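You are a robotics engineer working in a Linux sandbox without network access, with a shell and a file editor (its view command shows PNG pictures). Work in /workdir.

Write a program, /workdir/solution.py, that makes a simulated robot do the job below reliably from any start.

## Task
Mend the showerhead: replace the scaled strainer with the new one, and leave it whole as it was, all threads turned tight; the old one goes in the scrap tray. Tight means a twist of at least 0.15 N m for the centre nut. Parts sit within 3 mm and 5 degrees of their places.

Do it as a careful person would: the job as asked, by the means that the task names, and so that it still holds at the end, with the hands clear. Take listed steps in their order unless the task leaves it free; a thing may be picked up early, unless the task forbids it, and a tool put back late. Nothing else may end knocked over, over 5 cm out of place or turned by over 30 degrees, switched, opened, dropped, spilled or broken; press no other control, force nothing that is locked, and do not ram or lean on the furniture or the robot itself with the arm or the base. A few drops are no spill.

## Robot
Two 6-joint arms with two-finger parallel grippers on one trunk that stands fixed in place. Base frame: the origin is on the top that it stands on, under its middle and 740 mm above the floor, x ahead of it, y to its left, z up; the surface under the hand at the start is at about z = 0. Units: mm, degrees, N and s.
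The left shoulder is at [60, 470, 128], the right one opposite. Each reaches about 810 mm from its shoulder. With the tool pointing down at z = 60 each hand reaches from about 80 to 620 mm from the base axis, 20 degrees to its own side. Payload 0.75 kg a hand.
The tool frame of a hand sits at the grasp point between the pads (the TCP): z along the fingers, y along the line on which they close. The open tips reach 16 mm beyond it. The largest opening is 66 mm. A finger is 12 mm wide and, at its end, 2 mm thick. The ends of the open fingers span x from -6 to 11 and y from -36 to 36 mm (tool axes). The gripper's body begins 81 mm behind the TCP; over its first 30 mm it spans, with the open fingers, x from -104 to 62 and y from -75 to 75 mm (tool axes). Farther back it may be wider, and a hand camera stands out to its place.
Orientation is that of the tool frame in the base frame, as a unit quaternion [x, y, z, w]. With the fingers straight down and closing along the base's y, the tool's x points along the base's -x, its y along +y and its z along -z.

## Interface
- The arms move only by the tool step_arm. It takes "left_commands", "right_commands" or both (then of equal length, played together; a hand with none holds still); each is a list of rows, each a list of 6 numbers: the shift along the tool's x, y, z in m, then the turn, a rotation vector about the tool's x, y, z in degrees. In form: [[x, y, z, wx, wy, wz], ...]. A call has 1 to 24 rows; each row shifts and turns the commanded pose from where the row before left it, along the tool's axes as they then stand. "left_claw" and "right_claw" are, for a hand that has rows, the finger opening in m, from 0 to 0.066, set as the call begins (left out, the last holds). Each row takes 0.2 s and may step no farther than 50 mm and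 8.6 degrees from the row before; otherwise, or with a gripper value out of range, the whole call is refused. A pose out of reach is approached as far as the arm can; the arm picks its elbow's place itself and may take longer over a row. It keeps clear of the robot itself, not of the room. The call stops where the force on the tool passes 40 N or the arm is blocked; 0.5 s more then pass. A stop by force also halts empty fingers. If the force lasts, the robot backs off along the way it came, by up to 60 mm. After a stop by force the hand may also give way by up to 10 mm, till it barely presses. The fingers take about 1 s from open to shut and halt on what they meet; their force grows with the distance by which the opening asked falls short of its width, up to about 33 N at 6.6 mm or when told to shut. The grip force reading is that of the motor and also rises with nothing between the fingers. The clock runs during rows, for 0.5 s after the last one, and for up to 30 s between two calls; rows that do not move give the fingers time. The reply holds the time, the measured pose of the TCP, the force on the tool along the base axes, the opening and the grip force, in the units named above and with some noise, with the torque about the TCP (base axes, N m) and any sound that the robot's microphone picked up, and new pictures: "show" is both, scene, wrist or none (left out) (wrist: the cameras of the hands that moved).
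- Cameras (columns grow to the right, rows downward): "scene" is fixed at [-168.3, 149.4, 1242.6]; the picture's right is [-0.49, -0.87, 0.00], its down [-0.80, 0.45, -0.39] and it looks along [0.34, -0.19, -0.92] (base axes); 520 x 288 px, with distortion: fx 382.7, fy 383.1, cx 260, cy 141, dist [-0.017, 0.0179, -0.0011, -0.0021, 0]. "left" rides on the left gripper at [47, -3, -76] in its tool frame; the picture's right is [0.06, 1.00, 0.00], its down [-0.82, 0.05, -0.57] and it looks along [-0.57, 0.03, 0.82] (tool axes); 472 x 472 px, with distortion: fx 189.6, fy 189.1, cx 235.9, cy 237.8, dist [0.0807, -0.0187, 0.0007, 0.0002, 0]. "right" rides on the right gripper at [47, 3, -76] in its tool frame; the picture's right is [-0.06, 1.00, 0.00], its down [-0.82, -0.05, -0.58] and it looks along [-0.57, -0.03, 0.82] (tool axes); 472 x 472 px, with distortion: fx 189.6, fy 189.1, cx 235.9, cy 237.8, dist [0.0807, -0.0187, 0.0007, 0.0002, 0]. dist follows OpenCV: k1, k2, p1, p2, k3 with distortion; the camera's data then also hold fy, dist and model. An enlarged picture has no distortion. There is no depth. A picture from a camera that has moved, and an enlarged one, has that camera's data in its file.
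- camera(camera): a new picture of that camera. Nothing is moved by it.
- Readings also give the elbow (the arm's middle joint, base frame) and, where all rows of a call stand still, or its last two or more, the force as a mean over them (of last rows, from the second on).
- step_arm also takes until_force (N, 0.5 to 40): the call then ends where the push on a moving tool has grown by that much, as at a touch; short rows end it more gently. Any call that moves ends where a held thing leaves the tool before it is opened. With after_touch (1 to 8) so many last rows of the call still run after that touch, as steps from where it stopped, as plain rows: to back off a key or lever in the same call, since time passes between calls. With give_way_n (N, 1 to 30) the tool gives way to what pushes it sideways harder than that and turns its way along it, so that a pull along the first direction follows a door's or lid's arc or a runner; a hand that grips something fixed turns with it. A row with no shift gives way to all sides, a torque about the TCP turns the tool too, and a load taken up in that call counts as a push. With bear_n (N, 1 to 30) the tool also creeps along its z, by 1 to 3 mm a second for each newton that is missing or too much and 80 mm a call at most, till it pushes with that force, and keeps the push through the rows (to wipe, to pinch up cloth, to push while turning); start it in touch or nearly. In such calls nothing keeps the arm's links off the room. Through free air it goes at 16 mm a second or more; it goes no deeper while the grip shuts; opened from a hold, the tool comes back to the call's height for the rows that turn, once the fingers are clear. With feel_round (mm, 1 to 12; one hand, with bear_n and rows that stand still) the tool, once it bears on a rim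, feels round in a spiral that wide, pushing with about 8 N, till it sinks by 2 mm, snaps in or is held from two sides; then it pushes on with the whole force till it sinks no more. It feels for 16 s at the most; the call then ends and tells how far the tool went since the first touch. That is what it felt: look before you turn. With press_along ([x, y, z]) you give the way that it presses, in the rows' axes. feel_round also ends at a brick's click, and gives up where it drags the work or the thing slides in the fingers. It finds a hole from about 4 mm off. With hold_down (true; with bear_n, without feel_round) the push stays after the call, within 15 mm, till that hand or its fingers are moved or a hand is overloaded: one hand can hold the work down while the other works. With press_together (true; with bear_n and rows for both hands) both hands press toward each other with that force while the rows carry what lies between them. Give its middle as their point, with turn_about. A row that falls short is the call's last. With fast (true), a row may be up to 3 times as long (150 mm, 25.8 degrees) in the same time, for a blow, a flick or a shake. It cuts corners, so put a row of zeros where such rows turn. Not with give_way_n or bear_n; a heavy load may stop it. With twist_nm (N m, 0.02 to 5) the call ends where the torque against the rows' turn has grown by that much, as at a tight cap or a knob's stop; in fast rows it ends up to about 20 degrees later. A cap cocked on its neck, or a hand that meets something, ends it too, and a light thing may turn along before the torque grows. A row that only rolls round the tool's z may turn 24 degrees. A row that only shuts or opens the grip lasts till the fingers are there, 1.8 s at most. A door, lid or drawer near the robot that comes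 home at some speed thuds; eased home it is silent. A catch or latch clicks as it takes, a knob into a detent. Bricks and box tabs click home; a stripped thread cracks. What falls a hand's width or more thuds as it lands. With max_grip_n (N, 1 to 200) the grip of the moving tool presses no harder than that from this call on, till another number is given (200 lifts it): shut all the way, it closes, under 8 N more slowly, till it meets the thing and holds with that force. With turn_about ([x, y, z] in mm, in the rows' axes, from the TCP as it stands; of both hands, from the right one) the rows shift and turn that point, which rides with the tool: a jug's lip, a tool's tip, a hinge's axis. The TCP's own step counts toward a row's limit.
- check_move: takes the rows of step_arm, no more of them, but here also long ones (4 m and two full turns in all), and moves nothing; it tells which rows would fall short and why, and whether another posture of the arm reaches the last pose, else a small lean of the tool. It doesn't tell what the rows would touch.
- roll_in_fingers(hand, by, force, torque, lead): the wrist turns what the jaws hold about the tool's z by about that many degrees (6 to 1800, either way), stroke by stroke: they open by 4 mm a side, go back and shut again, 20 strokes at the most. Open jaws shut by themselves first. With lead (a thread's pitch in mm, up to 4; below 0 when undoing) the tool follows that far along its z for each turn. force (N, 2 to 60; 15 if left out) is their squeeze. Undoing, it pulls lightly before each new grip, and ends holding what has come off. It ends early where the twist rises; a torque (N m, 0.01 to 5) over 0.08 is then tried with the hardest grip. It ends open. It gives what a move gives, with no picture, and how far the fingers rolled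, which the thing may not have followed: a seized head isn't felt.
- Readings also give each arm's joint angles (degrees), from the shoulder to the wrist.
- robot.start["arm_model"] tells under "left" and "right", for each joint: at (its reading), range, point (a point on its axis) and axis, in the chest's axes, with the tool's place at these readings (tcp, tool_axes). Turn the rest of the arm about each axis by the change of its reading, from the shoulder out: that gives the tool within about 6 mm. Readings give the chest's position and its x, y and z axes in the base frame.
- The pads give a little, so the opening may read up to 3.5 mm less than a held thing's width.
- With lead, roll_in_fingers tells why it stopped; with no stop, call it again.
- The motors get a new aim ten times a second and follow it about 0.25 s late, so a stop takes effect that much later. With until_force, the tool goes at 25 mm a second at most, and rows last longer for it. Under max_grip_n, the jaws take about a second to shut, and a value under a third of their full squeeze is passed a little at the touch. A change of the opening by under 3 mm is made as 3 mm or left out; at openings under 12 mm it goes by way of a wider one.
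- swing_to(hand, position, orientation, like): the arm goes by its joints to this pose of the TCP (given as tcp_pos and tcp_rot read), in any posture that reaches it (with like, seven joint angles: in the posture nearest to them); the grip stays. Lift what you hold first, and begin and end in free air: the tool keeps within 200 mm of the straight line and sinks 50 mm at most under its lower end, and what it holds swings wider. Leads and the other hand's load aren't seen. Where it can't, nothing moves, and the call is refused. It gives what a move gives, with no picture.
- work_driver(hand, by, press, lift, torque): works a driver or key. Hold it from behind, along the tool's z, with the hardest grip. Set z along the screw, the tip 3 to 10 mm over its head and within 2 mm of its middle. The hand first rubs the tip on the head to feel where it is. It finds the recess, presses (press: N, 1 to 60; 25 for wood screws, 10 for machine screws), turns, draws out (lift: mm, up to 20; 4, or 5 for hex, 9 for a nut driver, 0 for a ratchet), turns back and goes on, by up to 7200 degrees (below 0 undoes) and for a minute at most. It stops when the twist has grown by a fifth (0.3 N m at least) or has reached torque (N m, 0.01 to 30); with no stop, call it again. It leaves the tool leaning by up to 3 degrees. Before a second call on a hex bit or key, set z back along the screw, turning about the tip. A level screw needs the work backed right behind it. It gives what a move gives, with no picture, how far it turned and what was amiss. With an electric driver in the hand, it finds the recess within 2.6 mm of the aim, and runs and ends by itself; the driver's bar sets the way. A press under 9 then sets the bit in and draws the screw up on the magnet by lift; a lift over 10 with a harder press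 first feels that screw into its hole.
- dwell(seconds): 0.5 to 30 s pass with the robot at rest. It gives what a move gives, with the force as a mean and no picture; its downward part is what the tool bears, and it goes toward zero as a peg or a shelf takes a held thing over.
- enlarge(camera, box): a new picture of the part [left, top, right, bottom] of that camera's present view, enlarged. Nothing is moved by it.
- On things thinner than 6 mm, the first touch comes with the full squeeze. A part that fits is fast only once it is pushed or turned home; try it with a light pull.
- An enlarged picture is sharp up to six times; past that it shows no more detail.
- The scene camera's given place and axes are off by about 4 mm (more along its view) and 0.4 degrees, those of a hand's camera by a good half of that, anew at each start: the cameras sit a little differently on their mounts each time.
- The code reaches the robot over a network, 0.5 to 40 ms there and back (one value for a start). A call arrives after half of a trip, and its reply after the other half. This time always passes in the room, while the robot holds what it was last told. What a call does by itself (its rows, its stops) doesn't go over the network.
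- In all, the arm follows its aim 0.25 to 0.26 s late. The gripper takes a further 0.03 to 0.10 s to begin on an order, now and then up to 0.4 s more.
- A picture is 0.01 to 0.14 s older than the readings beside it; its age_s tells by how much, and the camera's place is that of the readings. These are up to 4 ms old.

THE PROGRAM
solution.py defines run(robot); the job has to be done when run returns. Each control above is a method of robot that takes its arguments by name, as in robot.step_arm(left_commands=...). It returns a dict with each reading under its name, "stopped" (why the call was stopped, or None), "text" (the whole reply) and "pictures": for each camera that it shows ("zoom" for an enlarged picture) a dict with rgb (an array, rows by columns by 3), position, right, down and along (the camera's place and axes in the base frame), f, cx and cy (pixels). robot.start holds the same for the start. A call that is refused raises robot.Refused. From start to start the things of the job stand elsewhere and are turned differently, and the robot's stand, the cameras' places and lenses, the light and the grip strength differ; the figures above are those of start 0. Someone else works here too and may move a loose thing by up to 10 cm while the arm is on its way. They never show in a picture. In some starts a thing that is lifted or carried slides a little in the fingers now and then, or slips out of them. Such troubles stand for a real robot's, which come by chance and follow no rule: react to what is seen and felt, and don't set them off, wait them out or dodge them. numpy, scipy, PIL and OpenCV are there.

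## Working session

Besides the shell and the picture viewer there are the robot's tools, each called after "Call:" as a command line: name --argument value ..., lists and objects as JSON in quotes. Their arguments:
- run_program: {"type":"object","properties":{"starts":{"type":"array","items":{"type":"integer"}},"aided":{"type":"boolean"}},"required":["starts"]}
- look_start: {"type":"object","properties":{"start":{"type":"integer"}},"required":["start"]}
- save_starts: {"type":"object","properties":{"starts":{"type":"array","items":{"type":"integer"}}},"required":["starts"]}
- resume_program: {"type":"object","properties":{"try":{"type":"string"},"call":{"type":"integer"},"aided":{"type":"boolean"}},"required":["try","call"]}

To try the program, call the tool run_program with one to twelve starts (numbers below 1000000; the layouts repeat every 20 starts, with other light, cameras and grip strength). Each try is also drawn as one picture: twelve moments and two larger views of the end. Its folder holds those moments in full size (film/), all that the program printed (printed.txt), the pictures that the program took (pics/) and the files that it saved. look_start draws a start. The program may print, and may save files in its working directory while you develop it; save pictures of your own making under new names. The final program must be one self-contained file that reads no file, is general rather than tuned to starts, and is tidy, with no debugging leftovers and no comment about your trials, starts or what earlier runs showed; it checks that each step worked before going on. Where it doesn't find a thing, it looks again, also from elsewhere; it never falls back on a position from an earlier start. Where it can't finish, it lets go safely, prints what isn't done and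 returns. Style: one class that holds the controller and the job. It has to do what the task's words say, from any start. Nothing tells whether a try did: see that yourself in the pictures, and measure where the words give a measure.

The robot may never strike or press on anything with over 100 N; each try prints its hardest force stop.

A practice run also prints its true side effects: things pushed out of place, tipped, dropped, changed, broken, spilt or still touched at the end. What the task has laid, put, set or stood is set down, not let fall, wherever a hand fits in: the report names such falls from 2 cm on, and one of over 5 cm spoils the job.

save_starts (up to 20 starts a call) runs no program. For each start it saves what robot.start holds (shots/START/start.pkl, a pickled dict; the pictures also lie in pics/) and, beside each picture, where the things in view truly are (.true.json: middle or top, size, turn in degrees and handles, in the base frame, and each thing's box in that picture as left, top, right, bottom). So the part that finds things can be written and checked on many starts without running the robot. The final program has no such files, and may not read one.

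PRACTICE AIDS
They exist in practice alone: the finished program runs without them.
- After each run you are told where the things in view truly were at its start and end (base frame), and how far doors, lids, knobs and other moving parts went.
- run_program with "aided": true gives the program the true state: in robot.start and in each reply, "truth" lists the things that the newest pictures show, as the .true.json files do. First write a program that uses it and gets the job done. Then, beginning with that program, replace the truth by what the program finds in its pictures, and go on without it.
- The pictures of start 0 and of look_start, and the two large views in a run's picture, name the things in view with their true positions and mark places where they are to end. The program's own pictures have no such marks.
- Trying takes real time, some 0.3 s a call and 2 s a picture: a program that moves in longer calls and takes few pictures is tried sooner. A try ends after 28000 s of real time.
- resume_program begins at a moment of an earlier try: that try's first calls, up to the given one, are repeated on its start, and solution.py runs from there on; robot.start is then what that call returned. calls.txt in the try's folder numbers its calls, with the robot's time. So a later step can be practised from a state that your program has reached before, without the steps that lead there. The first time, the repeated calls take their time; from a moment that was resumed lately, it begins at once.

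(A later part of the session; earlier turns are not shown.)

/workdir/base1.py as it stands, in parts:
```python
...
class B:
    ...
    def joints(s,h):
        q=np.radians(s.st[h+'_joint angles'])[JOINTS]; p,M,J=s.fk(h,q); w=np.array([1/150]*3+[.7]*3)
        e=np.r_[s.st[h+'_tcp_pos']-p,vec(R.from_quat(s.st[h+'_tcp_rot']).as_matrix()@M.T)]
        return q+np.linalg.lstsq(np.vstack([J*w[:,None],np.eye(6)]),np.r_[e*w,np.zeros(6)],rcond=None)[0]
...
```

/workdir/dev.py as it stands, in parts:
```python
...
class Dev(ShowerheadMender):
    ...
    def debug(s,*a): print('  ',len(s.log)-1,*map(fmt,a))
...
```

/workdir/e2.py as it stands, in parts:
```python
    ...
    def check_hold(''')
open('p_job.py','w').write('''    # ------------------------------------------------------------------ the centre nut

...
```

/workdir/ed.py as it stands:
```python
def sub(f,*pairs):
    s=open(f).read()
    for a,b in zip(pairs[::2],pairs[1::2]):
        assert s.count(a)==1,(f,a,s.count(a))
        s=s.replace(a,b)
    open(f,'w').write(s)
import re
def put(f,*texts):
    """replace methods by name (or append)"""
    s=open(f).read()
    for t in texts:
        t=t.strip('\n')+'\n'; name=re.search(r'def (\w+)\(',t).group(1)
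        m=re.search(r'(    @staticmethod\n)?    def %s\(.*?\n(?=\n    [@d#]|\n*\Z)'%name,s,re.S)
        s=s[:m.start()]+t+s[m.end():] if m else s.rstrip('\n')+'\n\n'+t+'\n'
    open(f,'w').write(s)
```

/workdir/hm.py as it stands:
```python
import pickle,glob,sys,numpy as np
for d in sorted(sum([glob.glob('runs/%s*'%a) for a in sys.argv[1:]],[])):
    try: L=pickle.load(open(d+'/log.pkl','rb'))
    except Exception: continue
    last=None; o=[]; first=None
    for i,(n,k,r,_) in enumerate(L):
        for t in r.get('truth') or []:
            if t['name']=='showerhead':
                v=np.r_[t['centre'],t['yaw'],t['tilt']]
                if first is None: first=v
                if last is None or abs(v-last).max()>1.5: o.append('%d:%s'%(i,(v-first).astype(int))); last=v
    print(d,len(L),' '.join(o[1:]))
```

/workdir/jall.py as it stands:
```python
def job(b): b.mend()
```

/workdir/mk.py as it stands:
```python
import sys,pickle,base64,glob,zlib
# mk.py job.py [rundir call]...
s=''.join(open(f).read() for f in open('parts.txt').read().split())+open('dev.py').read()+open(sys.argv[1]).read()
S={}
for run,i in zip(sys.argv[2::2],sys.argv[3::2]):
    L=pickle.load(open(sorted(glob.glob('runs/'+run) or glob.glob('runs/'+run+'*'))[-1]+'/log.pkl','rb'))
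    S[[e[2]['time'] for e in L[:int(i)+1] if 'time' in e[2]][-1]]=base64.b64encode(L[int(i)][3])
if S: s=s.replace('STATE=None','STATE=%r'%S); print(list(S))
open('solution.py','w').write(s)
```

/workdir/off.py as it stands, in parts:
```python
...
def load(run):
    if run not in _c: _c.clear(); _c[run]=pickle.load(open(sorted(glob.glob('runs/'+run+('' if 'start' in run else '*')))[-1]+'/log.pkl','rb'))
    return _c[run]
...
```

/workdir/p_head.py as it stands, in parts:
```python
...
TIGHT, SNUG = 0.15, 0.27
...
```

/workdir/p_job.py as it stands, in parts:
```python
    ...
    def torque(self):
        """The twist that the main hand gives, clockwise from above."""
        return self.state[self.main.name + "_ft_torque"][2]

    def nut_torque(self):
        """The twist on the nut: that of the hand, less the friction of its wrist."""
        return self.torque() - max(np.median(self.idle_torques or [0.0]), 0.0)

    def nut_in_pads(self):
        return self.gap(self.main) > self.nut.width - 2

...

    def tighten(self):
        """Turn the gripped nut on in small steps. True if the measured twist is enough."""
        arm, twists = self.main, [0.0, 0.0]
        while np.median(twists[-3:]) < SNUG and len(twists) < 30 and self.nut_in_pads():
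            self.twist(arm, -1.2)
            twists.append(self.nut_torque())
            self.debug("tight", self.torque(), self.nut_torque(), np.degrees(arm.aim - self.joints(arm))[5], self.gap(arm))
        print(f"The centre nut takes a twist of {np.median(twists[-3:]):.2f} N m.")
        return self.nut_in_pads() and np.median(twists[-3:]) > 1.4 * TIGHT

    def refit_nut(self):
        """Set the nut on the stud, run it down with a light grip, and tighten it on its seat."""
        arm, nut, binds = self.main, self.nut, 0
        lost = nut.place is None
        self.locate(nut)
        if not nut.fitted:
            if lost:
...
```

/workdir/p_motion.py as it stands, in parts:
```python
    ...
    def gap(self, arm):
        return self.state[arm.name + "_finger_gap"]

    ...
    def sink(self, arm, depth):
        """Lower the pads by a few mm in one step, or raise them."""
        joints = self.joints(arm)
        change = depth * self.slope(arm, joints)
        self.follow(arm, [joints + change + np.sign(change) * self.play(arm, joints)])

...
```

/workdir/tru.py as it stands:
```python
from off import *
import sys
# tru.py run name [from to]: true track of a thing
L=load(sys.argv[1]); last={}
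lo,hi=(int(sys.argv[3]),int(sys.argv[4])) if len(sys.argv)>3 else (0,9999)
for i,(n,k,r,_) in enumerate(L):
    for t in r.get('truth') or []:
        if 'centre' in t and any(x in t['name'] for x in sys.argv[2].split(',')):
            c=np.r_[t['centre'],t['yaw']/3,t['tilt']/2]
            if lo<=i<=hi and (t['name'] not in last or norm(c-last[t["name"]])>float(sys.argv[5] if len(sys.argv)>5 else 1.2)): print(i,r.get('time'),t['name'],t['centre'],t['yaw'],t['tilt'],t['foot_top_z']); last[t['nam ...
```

```bash
cd /workdir; python3 hm.py 049; for d in runs/049*; do echo "$d"; grep -E "screwed|tight |twist of" $d/out.txt | tail -n +7 | awk '/screwed/{printf "\n  %s",$0} / tight /{printf " %s",$4} /twist/{printf " = %s",$8}'; echo; done; python3 tru.py 049_start53 "spray plate" 0 9999 0.6;  python3 tru.py 049_start113 "showerhead" 0 9999 0.6 | grep -v "board\|leaflet"
```

```text
runs/049_start105 735 
runs/049_start110 585 
runs/049_start111 597 
runs/049_start112 578 
runs/049_start113 623 603:[-1  0  0 -2  0] 608:[-1  0  0 -4  0] 612:[-1  0  0 -6  0]
runs/049_start53 581 
runs/049_start64 601 
runs/049_start65 638 
runs/049_start105

     176 unscrewed 108.50 [  0.53  -0.07 108.38] 24.60
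     188 unscrewed 109.25 [  0.81  -0.28 106.18] 24.60
     199 unscrewed 110.00 [ -0.07  -0.1  110.11] 24.40
     534 screwed True 109.25 [ -0.15  -0.49 107.57] 24.60 0.02
     546 screwed True 108.50 [ -0.09  -0.38 107.74] 24.60 0.03
     558 screwed True 107.75 [ -0.45   0.17 105.37] 24.60 0.04
     569 screwed True 107.01 [ -0.21  -0.17 105.49] 24.60 0.03
     581 screwed True 106.26 [ -0.27  -0.18 105.53] 24.60 0.04
     598 screwed True 105.51 [ -0.33  -0.55 104.2 ] 24.60 0.08
     617 screwed True 104.76 [ -0.38   0.01 103.72] 24.80 0.02
     644 screwed False 104.17 [ -1.35  -0.63 102.95] 24.60 0.11 0.05 0.02 0.02 0.04 0.03 0.05 0.00 0.03 0.03 0.01 0.03 0.02 0.01 0.03 0.04 0.03 0.04 0.00 0.03 0.04 0.02 0.01 0.04 0.03 -0.01 0.01 0.02 0.02 = 0.02
     695 screwed False 104.01 [ -0.4   -0.12 103.15] 25.30 0.22 -0.01 0.01 0.06 0.07 0.06 0.15 0.14 0.18 0.22 0.24 0.24 0.29 0.31 = 0.29
runs/049_start110

     150 unscrewed 108.50 [ -0.21  -0.38 108.68] 24.80
     162 unscrewed 109.25 [ -0.57  -0.98 109.05] 24.80
     173 unscrewed 110.00 [ -0.67  -0.86 109.97] 24.80
     448 screwed True 109.25 [ -0.33  -0.16 108.42] 24.80 0.03
     459 screwed True 108.50 [ -0.15  -0.43 108.08] 24.80 0.05
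     470 screwed True 107.76 [  0.31   0.23 107.14] 24.80 0.05
     481 screwed True 107.01 [  0.1    0.34 106.33] 24.80 0.04
     492 screwed True 106.26 [  0.36   0.44 106.21] 24.80 0.05
     503 screwed True 105.52 [  0.43   0.4  105.26] 24.80 0.03
     514 screwed True 104.77 [  0.23   0.25 104.49] 24.80 0.06
     542 screwed True 104.02 [  0.5    0.51 103.64] 25.20 0.12
     553 screwed False 104.00 [ -0.03  -0.7  103.52] 25.20 -0.10 0.04 0.11 0.16 0.25 0.27 0.25 0.26 0.31 0.31 = 0.31
runs/049_start111

     170 unscrewed 108.50 [  0.19   0.52 108.34] 24.70
     184 unscrewed 109.25 [ -0.37  -0.78 109.24] 25.70
     196 unscrewed 110.00 [  0.3   -0.4  111.06] 25.20
     466 screwed True 109.25 [ -0.18   0.54 108.34] 24.70 0.03
     479 screwed True 108.50 [ -0.74  -0.24 108.46] 24.70 0.00
     491 screwed True 107.76 [ -0.53  -0.35 106.82] 24.70 0.04
     503 screwed True 107.01 [ -0.34  -0.14 106.24] 24.70 0.05
     514 screwed True 106.26 [ -0.51  -0.61 103.49] 24.70 0.04
     525 screwed True 105.51 [  0.35  -0.41 105.11] 26.00 0.02
     537 screwed True 104.77 [ -0.23  -0.16 103.68] 25.00 0.06
     566 screwed False 104.02 [  0.04  -0.06 100.88] 24.70 0.19 0.10 0.18 0.13 0.19 0.19 0.21 0.22 0.24 0.28 0.29 = 0.28
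runs/049_start112

     165 unscrewed 108.50 [ -0.47  -0.75 108.72] 24.60
     177 unscrewed 109.25 [ -0.33  -0.99 109.41] 24.60
     188 unscrewed 110.00 [ -0.7    0.15 110.22] 24.60
     449 screwed True 109.25 [  0.22   0.02 108.35] 24.50 0.02
     461 screwed True 108.51 [  0.6    0.01 107.76] 24.60 0.06
     472 screwed True 107.76 [  0.81   0.15 107.21] 24.70 0.02
     483 screwed True 107.01 [ -0.16   0.47 105.95] 24.60 0.06
     494 screwed True 106.26 [  0.11  -0.18 106.25] 25.10 0.07
     507 screwed True 105.51 [  0.34   0.18 105.32] 25.80 0.09
     518 screwed True 104.77 [  0.34   0.23 104.64] 25.00 0.09
     546 screwed False 104.02 [  0.42   0.29 102.28] 24.70 0.18 0.15 0.14 0.13 0.17 0.16 0.24 0.22 0.24 0.26 0.27 0.29 = 0.27
runs/049_start113

     168 unscrewed 108.50 [ -0.06  -0.57 108.23] 24.60
     181 unscrewed 109.25 [ -0.26  -0.37 108.46] 24.60
     194 unscrewed 110.00 [ -0.42   0.09 109.6 ] 24.80
     206 unscrewed 110.00 [ -0.01  -0.81 109.86] 24.80
     479 screwed True 109.25 [  1.22  -0.23 108.59] 24.60 0.09
     490 screwed True 108.51 [ -0.03   0.41 107.77] 24.60 0.04
     501 screwed True 107.76 [ -0.14   0.52 107.24] 24.80 0.09
     515 screwed True 107.01 [ -0.14   0.09 106.51] 25.10 0.09
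     533 screwed True 106.26 [ -0.25   0.51 104.9 ] 24.60 0.05
     544 screwed True 105.52 [ -0.     0.73 104.44] 24.60 0.04
     558 screwed True 104.77 [  0.31   0.7  103.52] 24.60 -0.01
     587 screwed False 104.02 [ -0.43   0.72 102.59] 24.60 0.18 0.14 0.17 0.20 0.15 0.20 0.20 0.20 0.17 0.25 0.22 0.25 0.20 0.25 0.29 0.26 0.30 = 0.29
runs/049_start53

     155 unscrewed 108.50 [ -0.48  -0.12 108.22] 24.60
     167 unscrewed 109.25 [ -0.42  -0.7  108.77] 24.60
     178 unscrewed 110.00 [ -0.25  -1.15 110.03] 24.40
     457 screwed True 109.25 [  0.17  -0.06 108.48] 24.40 0.06
     468 screwed True 108.51 [  0.64   0.23 107.1 ] 24.60 0.00
     479 screwed True 107.76 [  0.43   0.16 106.19] 24.40 0.03
     490 screwed True 107.01 [  0.21   0.31 106.27] 24.80 0.03
     502 screwed True 106.26 [  0.57   0.05 105.5 ] 24.60 0.05
     513 screwed True 105.52 [  1.35   0.01 103.5 ] 24.60 0.06
     525 screwed True 104.77 [  0.37   0.13 103.26] 24.60 -0.02
     553 screwed False 104.02 [  0.74   0.14 102.63] 24.60 0.19 0.14 0.13 0.20 0.18 0.26 0.29 0.25 0.28 = 0.28
runs/049_start64

     179 unscrewed 108.50 [  0.47  -0.06 108.6 ] 24.80
     191 unscrewed 109.25 [  0.62   0.27 109.34] 24.80
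     203 unscrewed 110.00 [  0.53   0.23 111.52] 24.80
     459 screwed True 109.25 [  0.13   0.28 108.22] 24.80 0.05
     471 screwed True 108.50 [  0.18   0.93 107.94] 24.80 0.06
     484 screwed True 107.75 [  0.32   0.74 106.57] 25.70 0.02
     496 screwed True 107.00 [  0.2    0.58 106.62] 24.80 0.05
     510 screwed True 106.25 [ -0.02   0.47 105.37] 24.80 0.01
     521 screwed True 105.50 [ -0.04   0.66 105.46] 24.80 0.05
     534 screwed True 104.75 [ -0.04   0.44 104.58] 25.10 0.06
     562 screwed True 104.01 [  0.18   0.55 102.04] 25.10 0.11
     573 screwed False 104.00 [  0.33   0.9  103.62] 25.70 0.26 0.06 0.11 0.08 0.09 0.15 0.24 0.27 0.30 = 0.27
runs/049_start65

     179 unscrewed 108.50 [ -0.05  -0.03 108.09] 24.50
     192 unscrewed 109.25 [ -0.05   0.21 108.62] 24.50
     203 unscrewed 110.00 [  0.23  -0.48 110.11] 24.50
     215 unscrewed 110.00 [  0.22  -0.03 109.85] 24.10
     227 unscrewed 110.00 [ -0.31   0.09 109.95] 24.50
     456 screwed True 109.25 [  0.27   0.9  107.75] 24.50 0.07
     468 screwed True 108.50 [ -0.73   0.02 107.45] 24.80 0.03
     479 screwed True 107.75 [ -1.08   0.86 106.04] 24.50 0.02
     491 screwed True 107.00 [ -1.01   0.36 106.39] 24.80 0.02
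     502 screwed True 106.26 [ -1.13   0.44 105.81] 24.80 0.01
     513 screwed True 105.51 [ -1.41   1.17 103.64] 24.50 0.05
     525 screwed True 104.76 [ -0.98   0.34 102.78] 24.50 0.01
     552 screwed False 104.14 [ -1.03   0.44 103.16] 24.80 0.12 0.03 0.03 0.03 0.06 0.01 0.01 0.03 0.02 0.01 0.03 0.01 0.04 -0.03 -0.01 0.04 0.02 0.00 0.02 0.02 0.06 0.03 0.01 -0.01 0.04 0.05 0.04 0.08 0.01 = 0.04
     601 screwed False 104.05 [ -0.08   0.53 103.76] 26.50 0.14 0.06 0.09 0.10 0.13 0.12 0.15 0.14 0.17 0.19 0.22 0.25 0.20 0.21 0.20 0.23 0.25 0.28 0.32 = 0.28
0 0.0 spray plate [315.0, 110.0, 97.0] -90.0 0 [90.0, 104.0]
207 336.3 spray plate [314.0, 111.0, 128.0] -90.0 0 [120.0, 135.0]
209 337.8 spray plate [314.0, 111.0, 136.0] -90.0 0 [129.0, 144.0]
210 340.7 spray plate [235.0, 311.0, 137.0] -78.0 0 [130.0, 145.0]
211 343.3 spray plate [232.0, 309.0, 50.0] -77.0 0 [43.0, 58.0]
213 344.8 spray plate [232.0, 311.0, 34.0] -77.0 0 [26.0, 41.0]
215 346.9 spray plate [233.0, 310.0, 21.0] -78.0 0 [14.0, 29.0]
216 347.8 spray plate [234.0, 310.0, 18.0] -78.0 0 [11.0, 25.0]
411 645.0 spray plate [233.0, 310.0, 28.0] -78.0 0 [21.0, 35.0]
413 648.0 spray plate [231.0, 311.0, 139.0] -77.0 0 [131.0, 146.0]
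414 650.4 spray plate [264.0, 181.0, 139.0] -90.0 0 [131.0, 146.0]
416 652.2 spray plate [315.0, 110.0, 139.0] -90.0 0 [132.0, 147.0]
417 653.6 spray plate [315.0, 110.0, 133.0] -90.0 0 [126.0, 140.0]
419 655.7 spray plate [315.0, 110.0, 125.0] -90.0 0 [118.0, 132.0]
420 656.6 spray plate [315.0, 110.0, 117.0] -90.0 1 [109.0, 124.0]
422 658.7 spray plate [315.0, 110.0, 103.0] -90.0 0 [96.0, 110.0]
423 659.7 spray plate [315.0, 109.0, 97.0] -90.0 1 [89.0, 105.0]
453 705.0 spray plate [315.0, 110.0, 97.0] -90.0 0 [90.0, 104.0]
457 712.9 spray plate [315.0, 109.0, 97.0] -90.0 0 [90.0, 104.0]
479 744.5 spray plate [315.0, 110.0, 97.0] -90.0 0 [90.0, 104.0]
536 824.9 spray plate [316.0, 110.0, 97.0] -85.0 0 [90.0, 104.0]
0 0.0 showerhead [315.0, 110.0, 63.0] -90.0 0 [11.0, 115.0]
602 907.0 showerhead [314.0, 110.0, 63.0] -91.0 0 [11.0, 115.0]
605 909.9 showerhead [314.0, 110.0, 63.0] -93.0 0 [11.0, 115.0]
609 913.5 showerhead [314.0, 110.0, 63.0] -95.0 0 [11.0, 115.0]
```

```bash
cd /workdir && cat > det.py <<'E'
import pickle,glob,sys,numpy as np
L=pickle.load(open(glob.glob('runs/'+sys.argv[1])[0]+'/log.pkl','rb'))
for i in range(int(sys.argv[2]),int(sys.argv[3])):
    n,k,r,_=L[i]
    if n!='step_arm': print(i,n); continue
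    h='left' if 'left_commands' in k else 'right'; rows=np.array(k[h+'_commands'])
    T={t['name']:t for t in r.get('truth') or [] if 'centre' in t}
    print(i,len(rows),'dz%.1f w%.0f'%(rows[:,2].sum()*1e3,rows[:,5].sum()),k.get(h+'_claw',''),r[h+'_tcp_pos'],r[h+'_finger_gap'],'Fz',r[h+'_force'][2],'T',r[h+'_ft_torque'][2],*['%s %s %s'%(x[:7],T[x]['centre'],T[x]['yaw']) for x in ('spray plate','centre nut','showerhead') if x in T])
E
python3 det.py 049_start53 520 558; python3 det.py 049_start113 592 614
```

```text
520 7 dz-0.3 w0  [312.3, 107.1, 124.0] 41.6 Fz 6.8 T 0.0 spray p [315.0, 110.0, 97.0] -90.0 centre  [315.0, 110.0, 114.0] 13.0 showerh [315.0, 110.0, 63.0] -90.0
521 1 dz-9.8 w-0  [312.5, 106.7, 124.1] 41.6 Fz 2.0 T -0.01 spray p [315.0, 110.0, 97.0] -90.0 centre  [315.0, 110.0, 114.0] 13.0 showerh [315.0, 110.0, 63.0] -90.0
522 2 dz0.0 w0 0.0 [312.3, 106.7, 124.0] 24.8 Fz -0.2 T 0.01 spray p [315.0, 110.0, 97.0] -90.0 centre  [315.0, 110.0, 114.0] 13.0 showerh [315.0, 110.0, 63.0] -90.0
523 1 dz0.0 w0  [312.3, 106.7, 124.0] 24.8 Fz 0.2 T 0.05 spray p [315.0, 110.0, 97.0] -90.0 centre  [315.0, 110.0, 114.0] 13.0 showerh [315.0, 110.0, 63.0] -90.0
524 2 dz11.0 w0  [312.4, 106.7, 123.8] 24.8 Fz 11.2 T -0.01 spray p [315.0, 110.0, 97.0] -90.0 centre  [315.0, 110.0, 114.0] 13.0 showerh [315.0, 110.0, 63.0] -90.0
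525 15 dz0.0 w270  [312.7, 107.1, 121.7] 24.6 Fz 2.2 T -0.02 spray p [315.0, 110.0, 97.0] -90.0 centre  [315.0, 110.0, 113.0] 103.0 showerh [315.0, 110.0, 63.0] -90.0
526 1 dz-8.8 w-1  [312.7, 107.0, 121.7] 24.6 Fz 8.6 T -0.07 spray p [315.0, 110.0, 97.0] -90.0 centre  [315.0, 110.0, 113.0] 103.0 showerh [315.0, 110.0, 63.0] -90.0
527 2 dz0.0 w0 0.042 [312.0, 106.4, 121.8] 41.6 Fz 0.0 T 0.03 spray p [315.0, 110.0, 97.0] -90.0 centre  [315.0, 110.0, 113.0] 103.0 showerh [315.0, 110.0, 63.0] -90.0
528 13 dz0.0 w-269 0.042 [312.7, 107.0, 121.2] 41.6 Fz -0.5 T -0.03 spray p [315.0, 110.0, 97.0] -90.0 centre  [315.0, 110.0, 113.0] 103.0 showerh [315.0, 110.0, 63.0] -90.0
529 enlarge
530 enlarge
531 7 dz8.1 w0  [312.7, 107.8, 122.3] 41.6 Fz 5.6 T -0.03 spray p [315.0, 110.0, 97.0] -90.0 centre  [315.0, 110.0, 113.0] 103.0 showerh [315.0, 110.0, 63.0] -90.0
532 1 dz-9.2 w-0  [312.4, 107.2, 122.0] 41.6 Fz 2.7 T -0.05 spray p [315.0, 110.0, 97.0] -90.0 centre  [315.0, 110.0, 113.0] 103.0 showerh [315.0, 110.0, 63.0] -90.0
533 2 dz0.0 w0 0.0 [312.5, 107.2, 121.9] 24.6 Fz -0.5 T 0.05 spray p [315.0, 110.0, 97.0] -90.0 centre  [315.0, 110.0, 113.0] 103.0 showerh [315.0, 110.0, 63.0] -90.0
534 1 dz0.5 w-0  [312.6, 107.2, 121.9] 24.6 Fz 5.0 T 0.02 spray p [315.0, 110.0, 97.0] -90.0 centre  [315.0, 110.0, 113.0] 103.0 showerh [315.0, 110.0, 63.0] -90.0
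535 2 dz10.9 w-0  [312.5, 107.2, 120.6] 24.8 Fz 13.3 T 0.01 spray p [315.0, 110.0, 97.0] -90.0 centre  [315.0, 110.0, 113.0] 103.0 showerh [315.0, 110.0, 63.0] -90.0
536 4 dz0.0 w15  [312.5, 107.1, 120.4] 24.6 Fz 6.6 T 0.0 spray p [316.0, 110.0, 97.0] -85.0 centre  [315.0, 110.0, 113.0] 88.0 showerh [315.0, 110.0, 63.0] -90.0
537 4 dz0.0 w15  [312.5, 107.1, 120.3] 24.6 Fz 6.6 T 0.05 spray p [316.0, 110.0, 97.0] -85.0 centre  [315.0, 110.0, 113.0] 73.0 showerh [315.0, 110.0, 63.0] -90.0
538 4 dz0.0 w15  [312.4, 107.1, 120.3] 24.6 Fz 2.8 T 0.08 spray p [316.0, 110.0, 97.0] -85.0 centre  [315.0, 110.0, 113.0] 58.0 showerh [315.0, 110.0, 63.0] -90.0
539 4 dz0.0 w15  [312.4, 107.2, 120.3] 24.6 Fz 4.2 T 0.05 spray p [316.0, 110.0, 97.0] -85.0 centre  [315.0, 110.0, 113.0] 43.0 showerh [315.0, 110.0, 63.0] -90.0
540 4 dz0.0 w15  [312.4, 107.2, 120.2] 24.6 Fz 3.3 T 0.1 spray p [316.0, 110.0, 97.0] -85.0 centre  [315.0, 110.0, 113.0] 28.0 showerh [315.0, 110.0, 63.0] -90.0
541 4 dz0.0 w15  [312.4, 107.2, 120.2] 24.6 Fz 5.9 T 0.08 spray p [316.0, 110.0, 97.0] -85.0 centre  [315.0, 110.0, 113.0] 13.0 showerh [315.0, 110.0, 63.0] -90.0
542 4 dz0.0 w15  [312.4, 107.2, 120.1] 24.6 Fz 4.3 T 0.08 spray p [316.0, 110.0, 97.0] -85.0 centre  [315.0, 110.0, 113.0] -2.0 showerh [315.0, 110.0, 63.0] -90.0
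543 4 dz0.0 w15  [312.4, 107.3, 120.1] 24.6 Fz 3.2 T 0.1 spray p [316.0, 110.0, 97.0] -85.0 centre  [315.0, 110.0, 113.0] -17.0 showerh [315.0, 110.0, 63.0] -90.0
544 4 dz0.0 w15  [312.4, 107.3, 120.2] 24.6 Fz 6.2 T 0.1 spray p [316.0, 110.0, 97.0] -85.0 centre  [315.0, 110.0, 113.0] -32.0 showerh [315.0, 110.0, 63.0] -90.0
545 4 dz0.0 w15  [312.5, 107.3, 120.2] 24.6 Fz 4.8 T 0.06 spray p [316.0, 110.0, 97.0] -85.0 centre  [315.0, 110.0, 113.0] -47.0 showerh [315.0, 110.0, 63.0] -90.0
546 4 dz0.0 w15  [312.5, 107.3, 120.1] 24.6 Fz 5.9 T 0.04 spray p [316.0, 110.0, 97.0] -85.0 centre  [315.0, 110.0, 113.0] -62.0 showerh [315.0, 110.0, 63.0] -90.0
547 4 dz0.0 w15  [312.5, 107.4, 120.1] 24.6 Fz 2.8 T 0.07 spray p [316.0, 110.0, 97.0] -85.0 centre  [315.0, 110.0, 113.0] -76.0 showerh [315.0, 110.0, 63.0] -90.0
548 4 dz0.0 w15  [312.5, 107.4, 120.0] 24.6 Fz 4.3 T 0.08 spray p [316.0, 110.0, 97.0] -85.0 centre  [315.0, 110.0, 113.0] -92.0 showerh [315.0, 110.0, 63.0] -90.0
549 4 dz0.0 w15  [312.5, 107.4, 120.0] 24.6 Fz 2.4 T 0.07 spray p [316.0, 110.0, 97.0] -85.0 centre  [315.0, 110.0, 113.0] -107.0 showerh [315.0, 110.0, 63.0] -90.0
550 4 dz0.0 w15  [312.6, 107.3, 119.9] 24.6 Fz 3.2 T 0.06 spray p [316.0, 110.0, 97.0] -85.0 centre  [315.0, 110.0, 113.0] -122.0 showerh [315.0, 110.0, 63.0] -90.0
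551 4 dz0.0 w15  [312.6, 107.3, 119.9] 24.6 Fz 4.3 T 0.06 spray p [316.0, 110.0, 97.0] -85.0 centre  [315.0, 110.0, 113.0] -137.0 showerh [315.0, 110.0, 63.0] -90.0
552 4 dz0.0 w15  [312.6, 107.3, 119.9] 24.6 Fz 3.5 T 0.07 spray p [316.0, 110.0, 97.0] -85.0 centre  [315.0, 110.0, 112.0] -152.0 showerh [315.0, 110.0, 63.0] -90.0
553 4 dz0.0 w15  [312.6, 107.3, 119.8] 24.6 Fz 3.0 T 0.19 spray p [316.0, 110.0, 97.0] -85.0 centre  [315.0, 110.0, 112.0] -166.0 showerh [315.0, 110.0, 63.0] -90.0
554 1 dz-8.8 w-1  [312.6, 107.3, 119.9] 24.6 Fz 0.3 T 0.0 spray p [316.0, 110.0, 97.0] -85.0 centre  [315.0, 110.0, 112.0] -166.0 showerh [315.0, 110.0, 63.0] -90.0
555 2 dz0.0 w0 0.042 [312.7, 107.0, 119.9] 41.6 Fz 2.2 T -0.01 spray p [316.0, 110.0, 97.0] -85.0 centre  [315.0, 110.0, 112.0] -166.0 showerh [315.0, 110.0, 63.0] -90.0
556 7 dz0.0 w-134 0.042 [313.2, 107.1, 119.9] 41.6 Fz -1.4 T 0.03 spray p [316.0, 110.0, 97.0] -85.0 centre  [315.0, 110.0, 112.0] -166.0 showerh [315.0, 110.0, 63.0] -90.0
557 enlarge
592 enlarge
593 7 dz8.7 w0  [312.6, 106.1, 123.3] 41.6 Fz 5.4 T 0.0 spray p [315.0, 110.0, 97.0] -90.0 centre  [315.0, 110.0, 112.0] 104.0 showerh [315.0, 110.0, 63.0] -90.0
594 1 dz-10.5 w0  [312.6, 106.1, 123.1] 41.6 Fz -2.9 T 0.03 spray p [315.0, 110.0, 97.0] -90.0 centre  [315.0, 110.0, 112.0] 104.0 showerh [315.0, 110.0, 63.0] -90.0
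595 2 dz0.0 w0 0.0 [312.8, 106.3, 123.0] 25.1 Fz -0.8 T -0.01 spray p [315.0, 110.0, 97.0] -90.0 centre  [315.0, 110.0, 112.0] 104.0 showerh [315.0, 110.0, 63.0] -90.0
596 1 dz0.3 w-0  [312.8, 106.3, 123.0] 25.1 Fz -0.4 T 0.01 spray p [315.0, 110.0, 97.0] -90.0 centre  [315.0, 110.0, 112.0] 104.0 showerh [315.0, 110.0, 63.0] -90.0
597 2 dz0.0 w1  [312.7, 106.3, 123.0] 25.1 Fz -2.1 T 0.19 spray p [315.0, 110.0, 97.0] -90.0 centre  [315.0, 110.0, 112.0] 103.0 showerh [315.0, 110.0, 63.0] -90.0
598 2 dz0.0 w1  [312.7, 106.3, 122.9] 25.1 Fz 1.7 T 0.22 spray p [315.0, 110.0, 97.0] -90.0 centre  [315.0, 110.0, 112.0] 102.0 showerh [315.0, 110.0, 63.0] -90.0
599 2 dz0.0 w1  [312.6, 106.3, 122.8] 25.1 Fz -1.8 T 0.25 spray p [315.0, 110.0, 97.0] -90.0 centre  [315.0, 110.0, 112.0] 101.0 showerh [315.0, 110.0, 63.0] -90.0
600 2 dz0.0 w1  [312.4, 106.4, 122.8] 24.8 Fz -4.7 T 0.2 spray p [315.0, 110.0, 97.0] -90.0 centre  [315.0, 110.0, 112.0] 100.0 showerh [315.0, 110.0, 63.0] -91.0
601 2 dz0.0 w1  [312.3, 106.3, 122.6] 24.8 Fz -1.1 T 0.25 spray p [315.0, 110.0, 97.0] -91.0 centre  [315.0, 110.0, 112.0] 99.0 showerh [315.0, 110.0, 63.0] -91.0
602 2 dz0.0 w1  [312.2, 106.2, 122.5] 24.6 Fz -1.1 T 0.25 spray p [315.0, 110.0, 97.0] -91.0 centre  [314.0, 110.0, 112.0] 98.0 showerh [314.0, 110.0, 63.0] -91.0
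603 2 dz0.0 w1  [312.1, 106.1, 122.4] 24.6 Fz 0.0 T 0.25 spray p [315.0, 109.0, 97.0] -91.0 centre  [314.0, 110.0, 112.0] 97.0 showerh [314.0, 110.0, 63.0] -92.0
604 2 dz0.0 w1  [311.8, 106.4, 122.3] 24.6 Fz -2.1 T 0.22 spray p [314.0, 110.0, 97.0] -92.0 centre  [314.0, 110.0, 112.0] 96.0 showerh [314.0, 110.0, 63.0] -92.0
605 2 dz0.0 w1  [311.7, 106.3, 122.2] 24.6 Fz 3.6 T 0.3 spray p [314.0, 110.0, 97.0] -92.0 centre  [314.0, 110.0, 112.0] 95.0 showerh [314.0, 110.0, 63.0] -93.0
606 2 dz0.0 w1  [311.7, 106.2, 122.0] 24.6 Fz -2.1 T 0.27 spray p [314.0, 110.0, 97.0] -93.0 centre  [314.0, 110.0, 112.0] 94.0 showerh [314.0, 110.0, 63.0] -93.0
607 2 dz0.0 w1  [311.5, 106.1, 121.9] 24.6 Fz 0.3 T 0.3 spray p [314.0, 110.0, 97.0] -93.0 centre  [314.0, 110.0, 112.0] 93.0 showerh [314.0, 110.0, 63.0] -93.0
608 2 dz0.0 w1  [311.4, 106.1, 121.8] 24.6 Fz -2.7 T 0.25 spray p [314.0, 109.0, 97.0] -94.0 centre  [314.0, 110.0, 112.0] 92.0 showerh [314.0, 110.0, 63.0] -94.0
609 2 dz0.0 w1  [311.5, 105.9, 121.6] 24.6 Fz 4.0 T 0.3 spray p [314.0, 109.0, 97.0] -94.0 centre  [314.0, 110.0, 112.0] 91.0 showerh [314.0, 110.0, 63.0] -95.0
610 2 dz0.0 w1  [311.5, 105.8, 121.5] 24.6 Fz -0.3 T 0.34 spray p [314.0, 109.0, 97.0] -94.0 centre  [314.0, 110.0, 112.0] 90.0 showerh [314.0, 110.0, 63.0] -95.0
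611 2 dz0.0 w1  [311.5, 105.9, 121.4] 24.6 Fz -2.0 T 0.31 spray p [314.0, 110.0, 97.0] -95.0 centre  [314.0, 110.0, 112.0] 89.0 showerh [314.0, 110.0, 63.0] -95.0
612 2 dz0.0 w1  [311.4, 105.9, 121.4] 24.6 Fz -2.3 T 0.35 spray p [314.0, 110.0, 97.0] -96.0 centre  [314.0, 110.0, 112.0] 88.0 showerh [314.0, 110.0, 63.0] -96.0
613 1 dz1.7 w-2  [311.3, 105.9, 121.4] 24.6 Fz -3.1 T 0.01 spray p [314.0, 110.0, 97.0] -96.0 centre  [314.0, 110.0, 112.0] 88.0 showerh [314.0, 110.0, 63.0] -96.0
```

```bash
cd /workdir && cat > py.py <<'E'
import pickle,glob,sys,numpy as np
for d in sorted(sum([glob.glob('runs/%s*'%a) for a in sys.argv[1:]],[])):
    try: L=pickle.load(open(d+'/log.pkl','rb'))
    except Exception: continue
    S=[l.replace('[',' ').replace(']',' ').split() for l in open(d+'/out.txt') if ' screwed ' in l]
    if not S: continue
    first=int(S[0][0])-8; o=[]; last={}; hy=-90
    for i,(n,k,r,_) in enumerate(L):
        T={t['name']:t for t in r.get('truth') or [] if 'centre' in t}
        if 'showerhead' in T: hy=T['showerhead']['yaw']
        for nm in ('spray plate','water spreader'):
            if i>=first and nm in T:
                y=T[nm]['yaw']-hy
                if nm not in last or abs(y-last[nm])>1.5: o.append('%s@%d:%d'%(nm[0],i,y)); last[nm]=y
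    print(d[5:],' '.join(o),'|',' '.join('%s:%.1f'%(s[0],float(s[6])) for s in S[4:]))
E
python3 py.py 025 029 038 042 045 049
```

```text
025_start20 s@437:0 w@437:0 s@494:2 | 493:106.4 504:103.6 515:103.7 528:101.6 541:102.9
025_start22 s@446:0 w@446:-2 | 499:105.1 511:105.0 522:104.2 535:102.8 546:103.7
025_start24 s@443:0 w@443:-1 | 500:104.6 513:104.9 524:103.1 537:102.2 548:102.4
025_start25 s@437:-1 w@437:-1 | 490:105.3 502:105.1 513:104.1 526:102.8 539:103.3
025_start26 s@494:0 w@494:1 | 554:106.0 567:105.1 578:104.5 593:102.9 605:103.5
025_start27 s@459:0 w@459:0 | 514:105.7 525:103.7 537:103.0 550:99.3 562:101.7
025_start28 s@471:-6 w@471:2 | 537:99.6 549:101.1 561:102.0 578:98.0 596:101.0
025_start29 s@442:0 w@442:0 | 495:105.5 506:105.0 517:103.7 530:102.4 541:102.1
029_start31 s@815:4 | 877:103.7 891:104.8 904:102.8 921:103.7 932:103.9
029_start32 s@695:61 | 751:105.8 764:103.5 775:104.0 788:100.0 799:102.1
029_start35 s@497:-3 | 553:106.2 564:103.2 575:102.6 588:100.0 599:102.4
029_start36 s@541:0 w@541:28 | 613:105.0 624:105.1 635:104.4 651:102.5 664:102.8
029_start37 s@589:60 w@589:0 | 641:105.5 652:105.4 663:104.2 676:102.1 687:102.2
038_start40 s@636:120 w@636:0 | 692:104.8 703:104.4 714:104.3 727:103.1 738:104.0
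038_start41 s@622:61 w@622:270 | 678:106.1 689:104.8 700:102.6 713:101.8 725:103.9
038_start43 s@667:60 w@667:0 | 723:105.3 734:104.3 747:104.0 760:102.1 771:102.5
038_start45 s@578:60 w@578:-5 | 631:105.8 642:105.3 653:104.2 666:102.8 677:102.7
042_start48 s@456:1 w@456:1 | 508:105.4 522:104.3 533:99.5 546:100.2 558:102.6
042_start49 s@523:0 w@523:0 | 582:105.7 594:105.4 608:104.6 621:103.3 636:104.0
042_start50 s@462:1 w@462:-1 | 524:106.0 537:105.2 551:104.7 565:102.4 579:103.6
042_start51 s@522:2 w@522:-3 | 578:105.9 593:104.8 605:104.6 620:104.1 631:104.0
042_start52 s@455:2 w@455:1 | 507:105.4 518:103.0 529:103.2 543:102.4 555:103.1
042_start53 s@427:1 w@427:2 | 483:104.9 494:105.4 505:103.9 518:102.7 529:100.6
042_start54 s@434:0 w@434:1 s@439:6 w@439:-2 | 486:105.9 497:104.8 508:103.2 521:101.9 532:102.3
042_start55 s@452:0 w@452:0 | 505:106.0 518:104.8 530:104.5 544:100.6 559:103.8
042_start56 s@453:-1 w@453:-1 | 510:105.4 521:104.7 533:103.8 546:102.2 558:103.3
042_start57 s@464:1 w@464:32 | 516:105.6 527:105.1 538:103.8 551:101.7 562:103.5
045_start58 s@517:0 w@517:0 | 570:105.3 581:104.6 592:103.8 605:102.9 616:103.2
045_start59 s@506:-1 w@506:1 | 563:103.7 574:102.9 588:103.3 601:103.5 612:103.7
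045_start60 s@456:0 w@456:0 | 509:105.5 521:105.3 535:103.9 548:103.8 559:101.8
045_start61 s@493:0 w@493:1 | 553:105.5 564:104.0 580:104.1 593:101.5 614:103.9
045_start62 s@488:0 w@488:1 | 550:106.0 569:105.2 582:104.6 597:103.6 608:103.2
045_start63 s@443:-1 w@443:0 | 500:105.7 512:103.4 523:104.6 538:101.9 549:102.8
045_start64 s@443:-1 w@443:2 | 497:105.6 510:104.6 522:102.8 537:102.2 548:100.0
045_start65 s@425:0 w@425:-1 s@515:-3 | 480:105.5 491:104.2 502:103.5 515:102.0 526:101.2
045_start66 s@464:0 w@464:1 | 526:105.7 538:105.0 549:104.4 562:103.0 573:103.8
045_start67 s@518:2 w@518:4 | 572:100.2 583:102.2 594:103.2 609:97.8 620:103.6
049_start105 s@526:0 w@526:-1 | 581:105.5 598:104.2 617:103.7 644:103.0 695:103.2
049_start110 s@440:1 w@440:1 s@458:-1 | 492:106.2 503:105.3 514:104.5 542:103.6 553:103.5
049_start111 s@458:1 w@458:1 s@557:-1 | 514:103.5 525:105.1 537:103.7 566:100.9
049_start112 s@441:1 w@441:2 | 494:106.2 507:105.3 518:104.6 546:102.3
049_start113 s@471:1 w@471:0 | 533:104.9 544:104.4 558:103.5 587:102.6
049_start53 s@449:0 w@449:1 s@536:5 | 502:105.5 513:103.5 525:103.3 553:102.6
049_start64 s@451:0 w@451:-2 | 510:105.4 521:105.5 534:104.6 562:102.0 573:103.6
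049_start65 s@448:0 w@448:0 | 502:105.8 513:103.6 525:102.8 552:103.2 601:103.8
```

```bash
cd /workdir && python3 - <<'E'
from ed import *
put('p_job.py','''
    def tighten(self):
        """Turn the gripped nut on in small steps, with a light push. True if the measured twist is enough."""
        arm, twists = self.main, [0.0, 0.0]
        self.sink(arm, 1.0)
        for _ in range(28):
            self.twist(arm, -1.2)
            twists.append(self.nut_torque())
            twist = np.median(twists[-3:])
            self.debug("tight", self.torque(), self.nut_torque(), np.degrees(arm.aim - self.joints(arm))[5], self.gap(arm))
            # Where the twist stays high but grows no more, the showerhead turns along.
            if twist >= SNUG or np.greater(twists, TIGHT).sum() > 12 or not self.nut_in_pads():
                break
        print(f"The centre nut takes a twist of {twist:.2f} N m.")
        return self.nut_in_pads() and twist > 1.4 * TIGHT
''')
E
sed -n 66,88p p_job.py; python3 mk.py jall.py
```

```text
        self.nut_height = max(self.nut_height - LEAD * abs(self.joints(arm)[5] - roll) / (2 * np.pi), self.nut.seat)
        self.debug("screwed", free, self.nut_height, self.held_at(arm) - self.head, self.gap(arm), self.torque())
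        self.release(arm)
        return free

    def tighten(self):
        """Turn the gripped nut on in small steps, with a light push. True if the measured twist is enough."""
        arm, twists = self.main, [0.0, 0.0]
        self.sink(arm, 1.0)
        for _ in range(28):
            self.twist(arm, -1.2)
            twists.append(self.nut_torque())
            twist = np.median(twists[-3:])
            self.debug("tight", self.torque(), self.nut_torque(), np.degrees(arm.aim - self.joints(arm))[5], self.gap(arm))
            # Where the twist stays high but grows no more, the showerhead turns along.
            if twist >= SNUG or np.greater(twists, TIGHT).sum() > 12 or not self.nut_in_pads():
                break
        print(f"The centre nut takes a twist of {twist:.2f} N m.")
        return self.nut_in_pads() and twist > 1.4 * TIGHT

    def refit_nut(self):
        """Set the nut on the stud, run it down with a light grip, and tighten it on its seat."""
        arm, nut, binds = self.main, self.nut, 0
```

Call:
run_program --starts '[113,114,115,116,117,118,119,56]' --aided true

```text
start 113: the program ran to its end; ended at 1027 s after 664 calls; force stops 0; side effects: none; picture: runs/050_start113/film.png
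truly, at the start (base frame, mm): new strainer middle [440.0, 136.0, 18.0], turned -94.0 degrees; spray plate middle [315.0, 110.0, 97.0], turned -90.0 degrees; centre nut middle [315.0, 110.0, 112.0], turned -90.0 degrees; scrap tray top [395.0, -90.0, 15.0], turned -90.0 degrees; showerhead middle [315.0, 110.0, 63.0], turned -90.0 degrees; scrap tray middle [395.0, -90.0, 24.0], turned -90.0 degrees; showerhead work board middle [325.0, 110.0, 6.0], turned -90.0 degrees; showerhead leaflet middle [594.0, 113.0, 133.0], turned -89.0 degrees
truly, at the end (base frame, mm): new strainer middle [315.0, 109.0, 70.0], turned -17.0 degrees; water spreader middle [315.0, 110.0, 83.0], turned -90.0 degrees; spray plate middle [316.0, 109.0, 97.0], turned -90.0 degrees; centre nut middle [315.0, 110.0, 112.0], turned -178.0 degrees; scaled strainer middle [391.0, -91.0, 22.0], turned 150.0 degrees; scrap tray top [395.0, -90.0, 15.0], turned -90.0 degrees; showerhead middle [315.0, 110.0, 63.0], turned -90.0 degrees; showerhead work board middle [325.0, 110.0, 6.0], turned -90.0 degrees; scrap tray middle [395.0, -90.0, 24.0], turned -90.0 degrees
The showerhead is mended.

start 114: the program ran to its end; ended at 841 s after 569 calls; force stops 0; side effects: none; picture: runs/050_start114/film.png
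truly, at the start (base frame, mm): new strainer middle [492.0, 150.0, 18.0], turned -160.0 degrees; spray plate middle [365.0, 110.0, 97.0], turned -90.0 degrees; centre nut middle [365.0, 110.0, 112.0], turned -90.0 degrees; scrap tray top [445.0, -90.0, 15.0], turned -90.0 degrees; showerhead middle [365.0, 110.0, 63.0], turned -90.0 degrees; scrap tray middle [445.0, -90.0, 24.0], turned -90.0 degrees; showerhead work board middle [375.0, 110.0, 6.0], turned -90.0 degrees; showerhead leaflet middle [647.0, 122.0, 133.0], turned -91.0 degrees
truly, at the end (base frame, mm): new strainer middle [366.0, 109.0, 70.0], turned -83.0 degrees; water spreader middle [365.0, 110.0, 83.0], turned -90.0 degrees; spray plate middle [366.0, 109.0, 97.0], turned -90.0 degrees; centre nut middle [365.0, 110.0, 112.0], turned 143.0 degrees; scaled strainer middle [443.0, -91.0, 22.0], turned 172.0 degrees; scrap tray top [445.0, -90.0, 15.0], turned -90.0 degrees; showerhead middle [365.0, 110.0, 63.0], turned -90.0 degrees; showerhead work board middle [375.0, 110.0, 6.0], turned -90.0 degrees
The showerhead is mended.

start 115: the program ran to its end; ended at 883 s after 587 calls; force stops 0; side effects: none; picture: runs/050_start115/film.png
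truly, at the start (base frame, mm): new strainer middle [398.0, 227.0, 18.0], turned -11.0 degrees; spray plate middle [365.0, -40.0, 97.0], turned -90.0 degrees; centre nut middle [365.0, -40.0, 112.0], turned -90.0 degrees; scrap tray top [445.0, -240.0, 15.0], turned -90.0 degrees; showerhead middle [365.0, -40.0, 63.0], turned -90.0 degrees; showerhead work board middle [375.0, -40.0, 6.0], turned -90.0 degrees; scrap tray middle [445.0, -240.0, 24.0], turned -90.0 degrees; showerhead leaflet middle [647.0, 19.0, 133.0], turned -91.0 degrees
truly, at the end (base frame, mm): new strainer middle [365.0, -41.0, 70.0], turned 126.0 degrees; spray plate middle [365.0, -41.0, 97.0], turned -90.0 degrees; centre nut middle [365.0, -41.0, 112.0], turned 159.0 degrees; scaled strainer middle [442.0, -241.0, 22.0], turned -143.0 degrees; scrap tray top [445.0, -240.0, 15.0], turned -90.0 degrees; scrap tray middle [445.0, -240.0, 24.0], turned -90.0 degrees
391 refit fetch take confirm : the spray plate is not where it was
The showerhead is mended.

start 116: the program ran to its end; ended at 841 s after 579 calls; force stops 0; side effects: none; picture: runs/050_start116/film.png
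truly, at the start (base frame, mm): new strainer middle [383.0, 141.0, 18.0], turned 106.0 degrees; spray plate middle [365.0, -90.0, 97.0], turned -90.0 degrees; centre nut middle [365.0, -90.0, 112.0], turned -90.0 degrees; scrap tray top [445.0, -290.0, 15.0], turned -90.0 degrees; showerhead middle [365.0, -90.0, 63.0], turned -90.0 degrees; scrap tray middle [445.0, -290.0, 24.0], turned -90.0 degrees; showerhead work board middle [375.0, -90.0, 6.0], turned -90.0 degrees; showerhead leaflet middle [644.0, -128.0, 133.0], turned -88.0 degrees
truly, at the end (base frame, mm): new strainer middle [364.0, -90.0, 70.0], turned 69.0 degrees; spray plate middle [365.0, -90.0, 97.0], turned -91.0 degrees; centre nut middle [365.0, -90.0, 112.0], turned -22.0 degrees; scaled strainer middle [445.0, -290.0, 22.0], turned -117.0 degrees; scrap tray top [445.0, -290.0, 15.0], turned -90.0 degrees; scrap tray middle [445.0, -290.0, 24.0], turned -90.0 degrees; showerhead middle [365.0, -90.0, 63.0], turned -90.0 degrees; showerhead work board middle [375.0, -90.0, 6.0], turned -90.0 degrees
The showerhead is mended.

start 117: the program ran to its end; ended at 964 s after 654 calls; force stops 0; side effects: none; picture: runs/050_start117/film.png
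truly, at the start (base frame, mm): new strainer middle [308.0, 227.0, 18.0], turned -94.0 degrees; spray plate middle [365.0, 110.0, 97.0], turned -90.0 degrees; centre nut middle [365.0, 110.0, 112.0], turned -90.0 degrees; scrap tray top [445.0, -90.0, 15.0], turned -90.0 degrees; scrap tray middle [445.0, -90.0, 24.0], turned -90.0 degrees; showerhead middle [365.0, 110.0, 63.0], turned -90.0 degrees; showerhead work board middle [375.0, 110.0, 6.0], turned -90.0 degrees; showerhead leaflet middle [650.0, 104.0, 133.0], turned -89.0 degrees
truly, at the end (base frame, mm): new strainer middle [365.0, 110.0, 70.0], turned -115.0 degrees; water spreader middle [364.0, 110.0, 83.0], turned -90.0 degrees; spray plate middle [365.0, 110.0, 97.0], turned -90.0 degrees; centre nut middle [365.0, 110.0, 112.0], turned -95.0 degrees; scaled strainer middle [443.0, -92.0, 22.0], turned 172.0 degrees; scrap tray top [445.0, -90.0, 15.0], turned -90.0 degrees; showerhead middle [365.0, 110.0, 63.0], turned -90.0 degrees; showerhead work board middle [375.0, 110.0, 6.0], turned -90.0 degrees
The showerhead is mended.

start 118: the program ran to its end; ended at 881 s after 595 calls; force stops 0; side effects: none; picture: runs/050_start118/film.png
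truly, at the start (base frame, mm): new strainer middle [417.0, 332.0, 18.0], turned 38.0 degrees; spray plate middle [265.0, 60.0, 97.0], turned -90.0 degrees; centre nut middle [265.0, 60.0, 112.0], turned -90.0 degrees; scrap tray top [345.0, -140.0, 15.0], turned -90.0 degrees; scrap tray middle [345.0, -140.0, 24.0], turned -90.0 degrees; showerhead middle [265.0, 60.0, 63.0], turned -90.0 degrees; showerhead work board middle [275.0, 60.0, 6.0], turned -90.0 degrees; showerhead leaflet middle [549.0, 77.0, 133.0], turned -89.0 degrees
truly, at the end (base frame, mm): water spreader middle [264.0, 60.0, 83.0], turned -90.0 degrees; spray plate middle [264.0, 60.0, 97.0], turned -90.0 degrees; centre nut middle [265.0, 60.0, 112.0], turned 177.0 degrees; scaled strainer middle [345.0, -142.0, 22.0], turned 40.0 degrees; scrap tray top [345.0, -140.0, 15.0], turned -90.0 degrees; scrap tray middle [345.0, -140.0, 24.0], turned -90.0 degrees; showerhead middle [265.0, 60.0, 63.0], turned -90.0 degrees; showerhead work board middle [275.0, 60.0, 6.0], turned -90.0 degrees
302 scrap take confirm : the scaled strainer is not where it was
The showerhead is mended.

start 119: the program ran to its end; ended at 884 s after 590 calls; force stops 0; side effects: none; picture: runs/050_start119/film.png
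truly, at the start (base frame, mm): new strainer middle [378.0, 190.0, 18.0], turned 93.0 degrees; spray plate middle [365.0, -40.0, 97.0], turned -90.0 degrees; centre nut middle [365.0, -40.0, 112.0], turned -90.0 degrees; scrap tray top [445.0, -240.0, 15.0], turned -90.0 degrees; showerhead middle [365.0, -40.0, 63.0], turned -90.0 degrees; showerhead work board middle [375.0, -40.0, 6.0], turned -90.0 degrees; scrap tray middle [445.0, -240.0, 24.0], turned -90.0 degrees; showerhead leaflet middle [645.0, -40.0, 133.0], turned -90.0 degrees
truly, at the end (base frame, mm): new strainer middle [365.0, -40.0, 70.0], turned -123.0 degrees; spray plate middle [365.0, -41.0, 97.0], turned -91.0 degrees; scaled strainer middle [443.0, -240.0, 22.0], turned -114.0 degrees; scrap tray top [445.0, -240.0, 15.0], turned -90.0 degrees; scrap tray middle [445.0, -240.0, 24.0], turned -90.0 degrees
The showerhead is mended.

start 56: the program ran to its end; ended at 848 s after 589 calls; force stops 0; side effects: none; picture: runs/050_start56/film.png
truly, at the start (base frame, mm): new strainer middle [383.0, 141.0, 18.0], turned 106.0 degrees; spray plate middle [365.0, -90.0, 97.0], turned -90.0 degrees; centre nut middle [365.0, -90.0, 112.0], turned -90.0 degrees; scrap tray top [445.0, -290.0, 15.0], turned -90.0 degrees; scrap tray middle [445.0, -290.0, 24.0], turned -90.0 degrees; showerhead middle [365.0, -90.0, 63.0], turned -90.0 degrees; showerhead work board middle [375.0, -90.0, 6.0], turned -90.0 degrees; showerhead leaflet middle [644.0, -128.0, 133.0], turned -88.0 degrees
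truly, at the end (base frame, mm): new strainer middle [365.0, -90.0, 70.0], turned 60.0 degrees; spray plate middle [365.0, -89.0, 97.0], turned -86.0 degrees; scaled strainer middle [444.0, -288.0, 22.0], turned -118.0 degrees; scrap tray top [445.0, -290.0, 15.0], turned -90.0 degrees; scrap tray middle [445.0, -290.0, 24.0], turned -90.0 degrees; showerhead middle [365.0, -90.0, 63.0], turned -90.0 degrees; showerhead work board middle [375.0, -90.0, 6.0], turned -90.0 degrees
The showerhead is mended.
```

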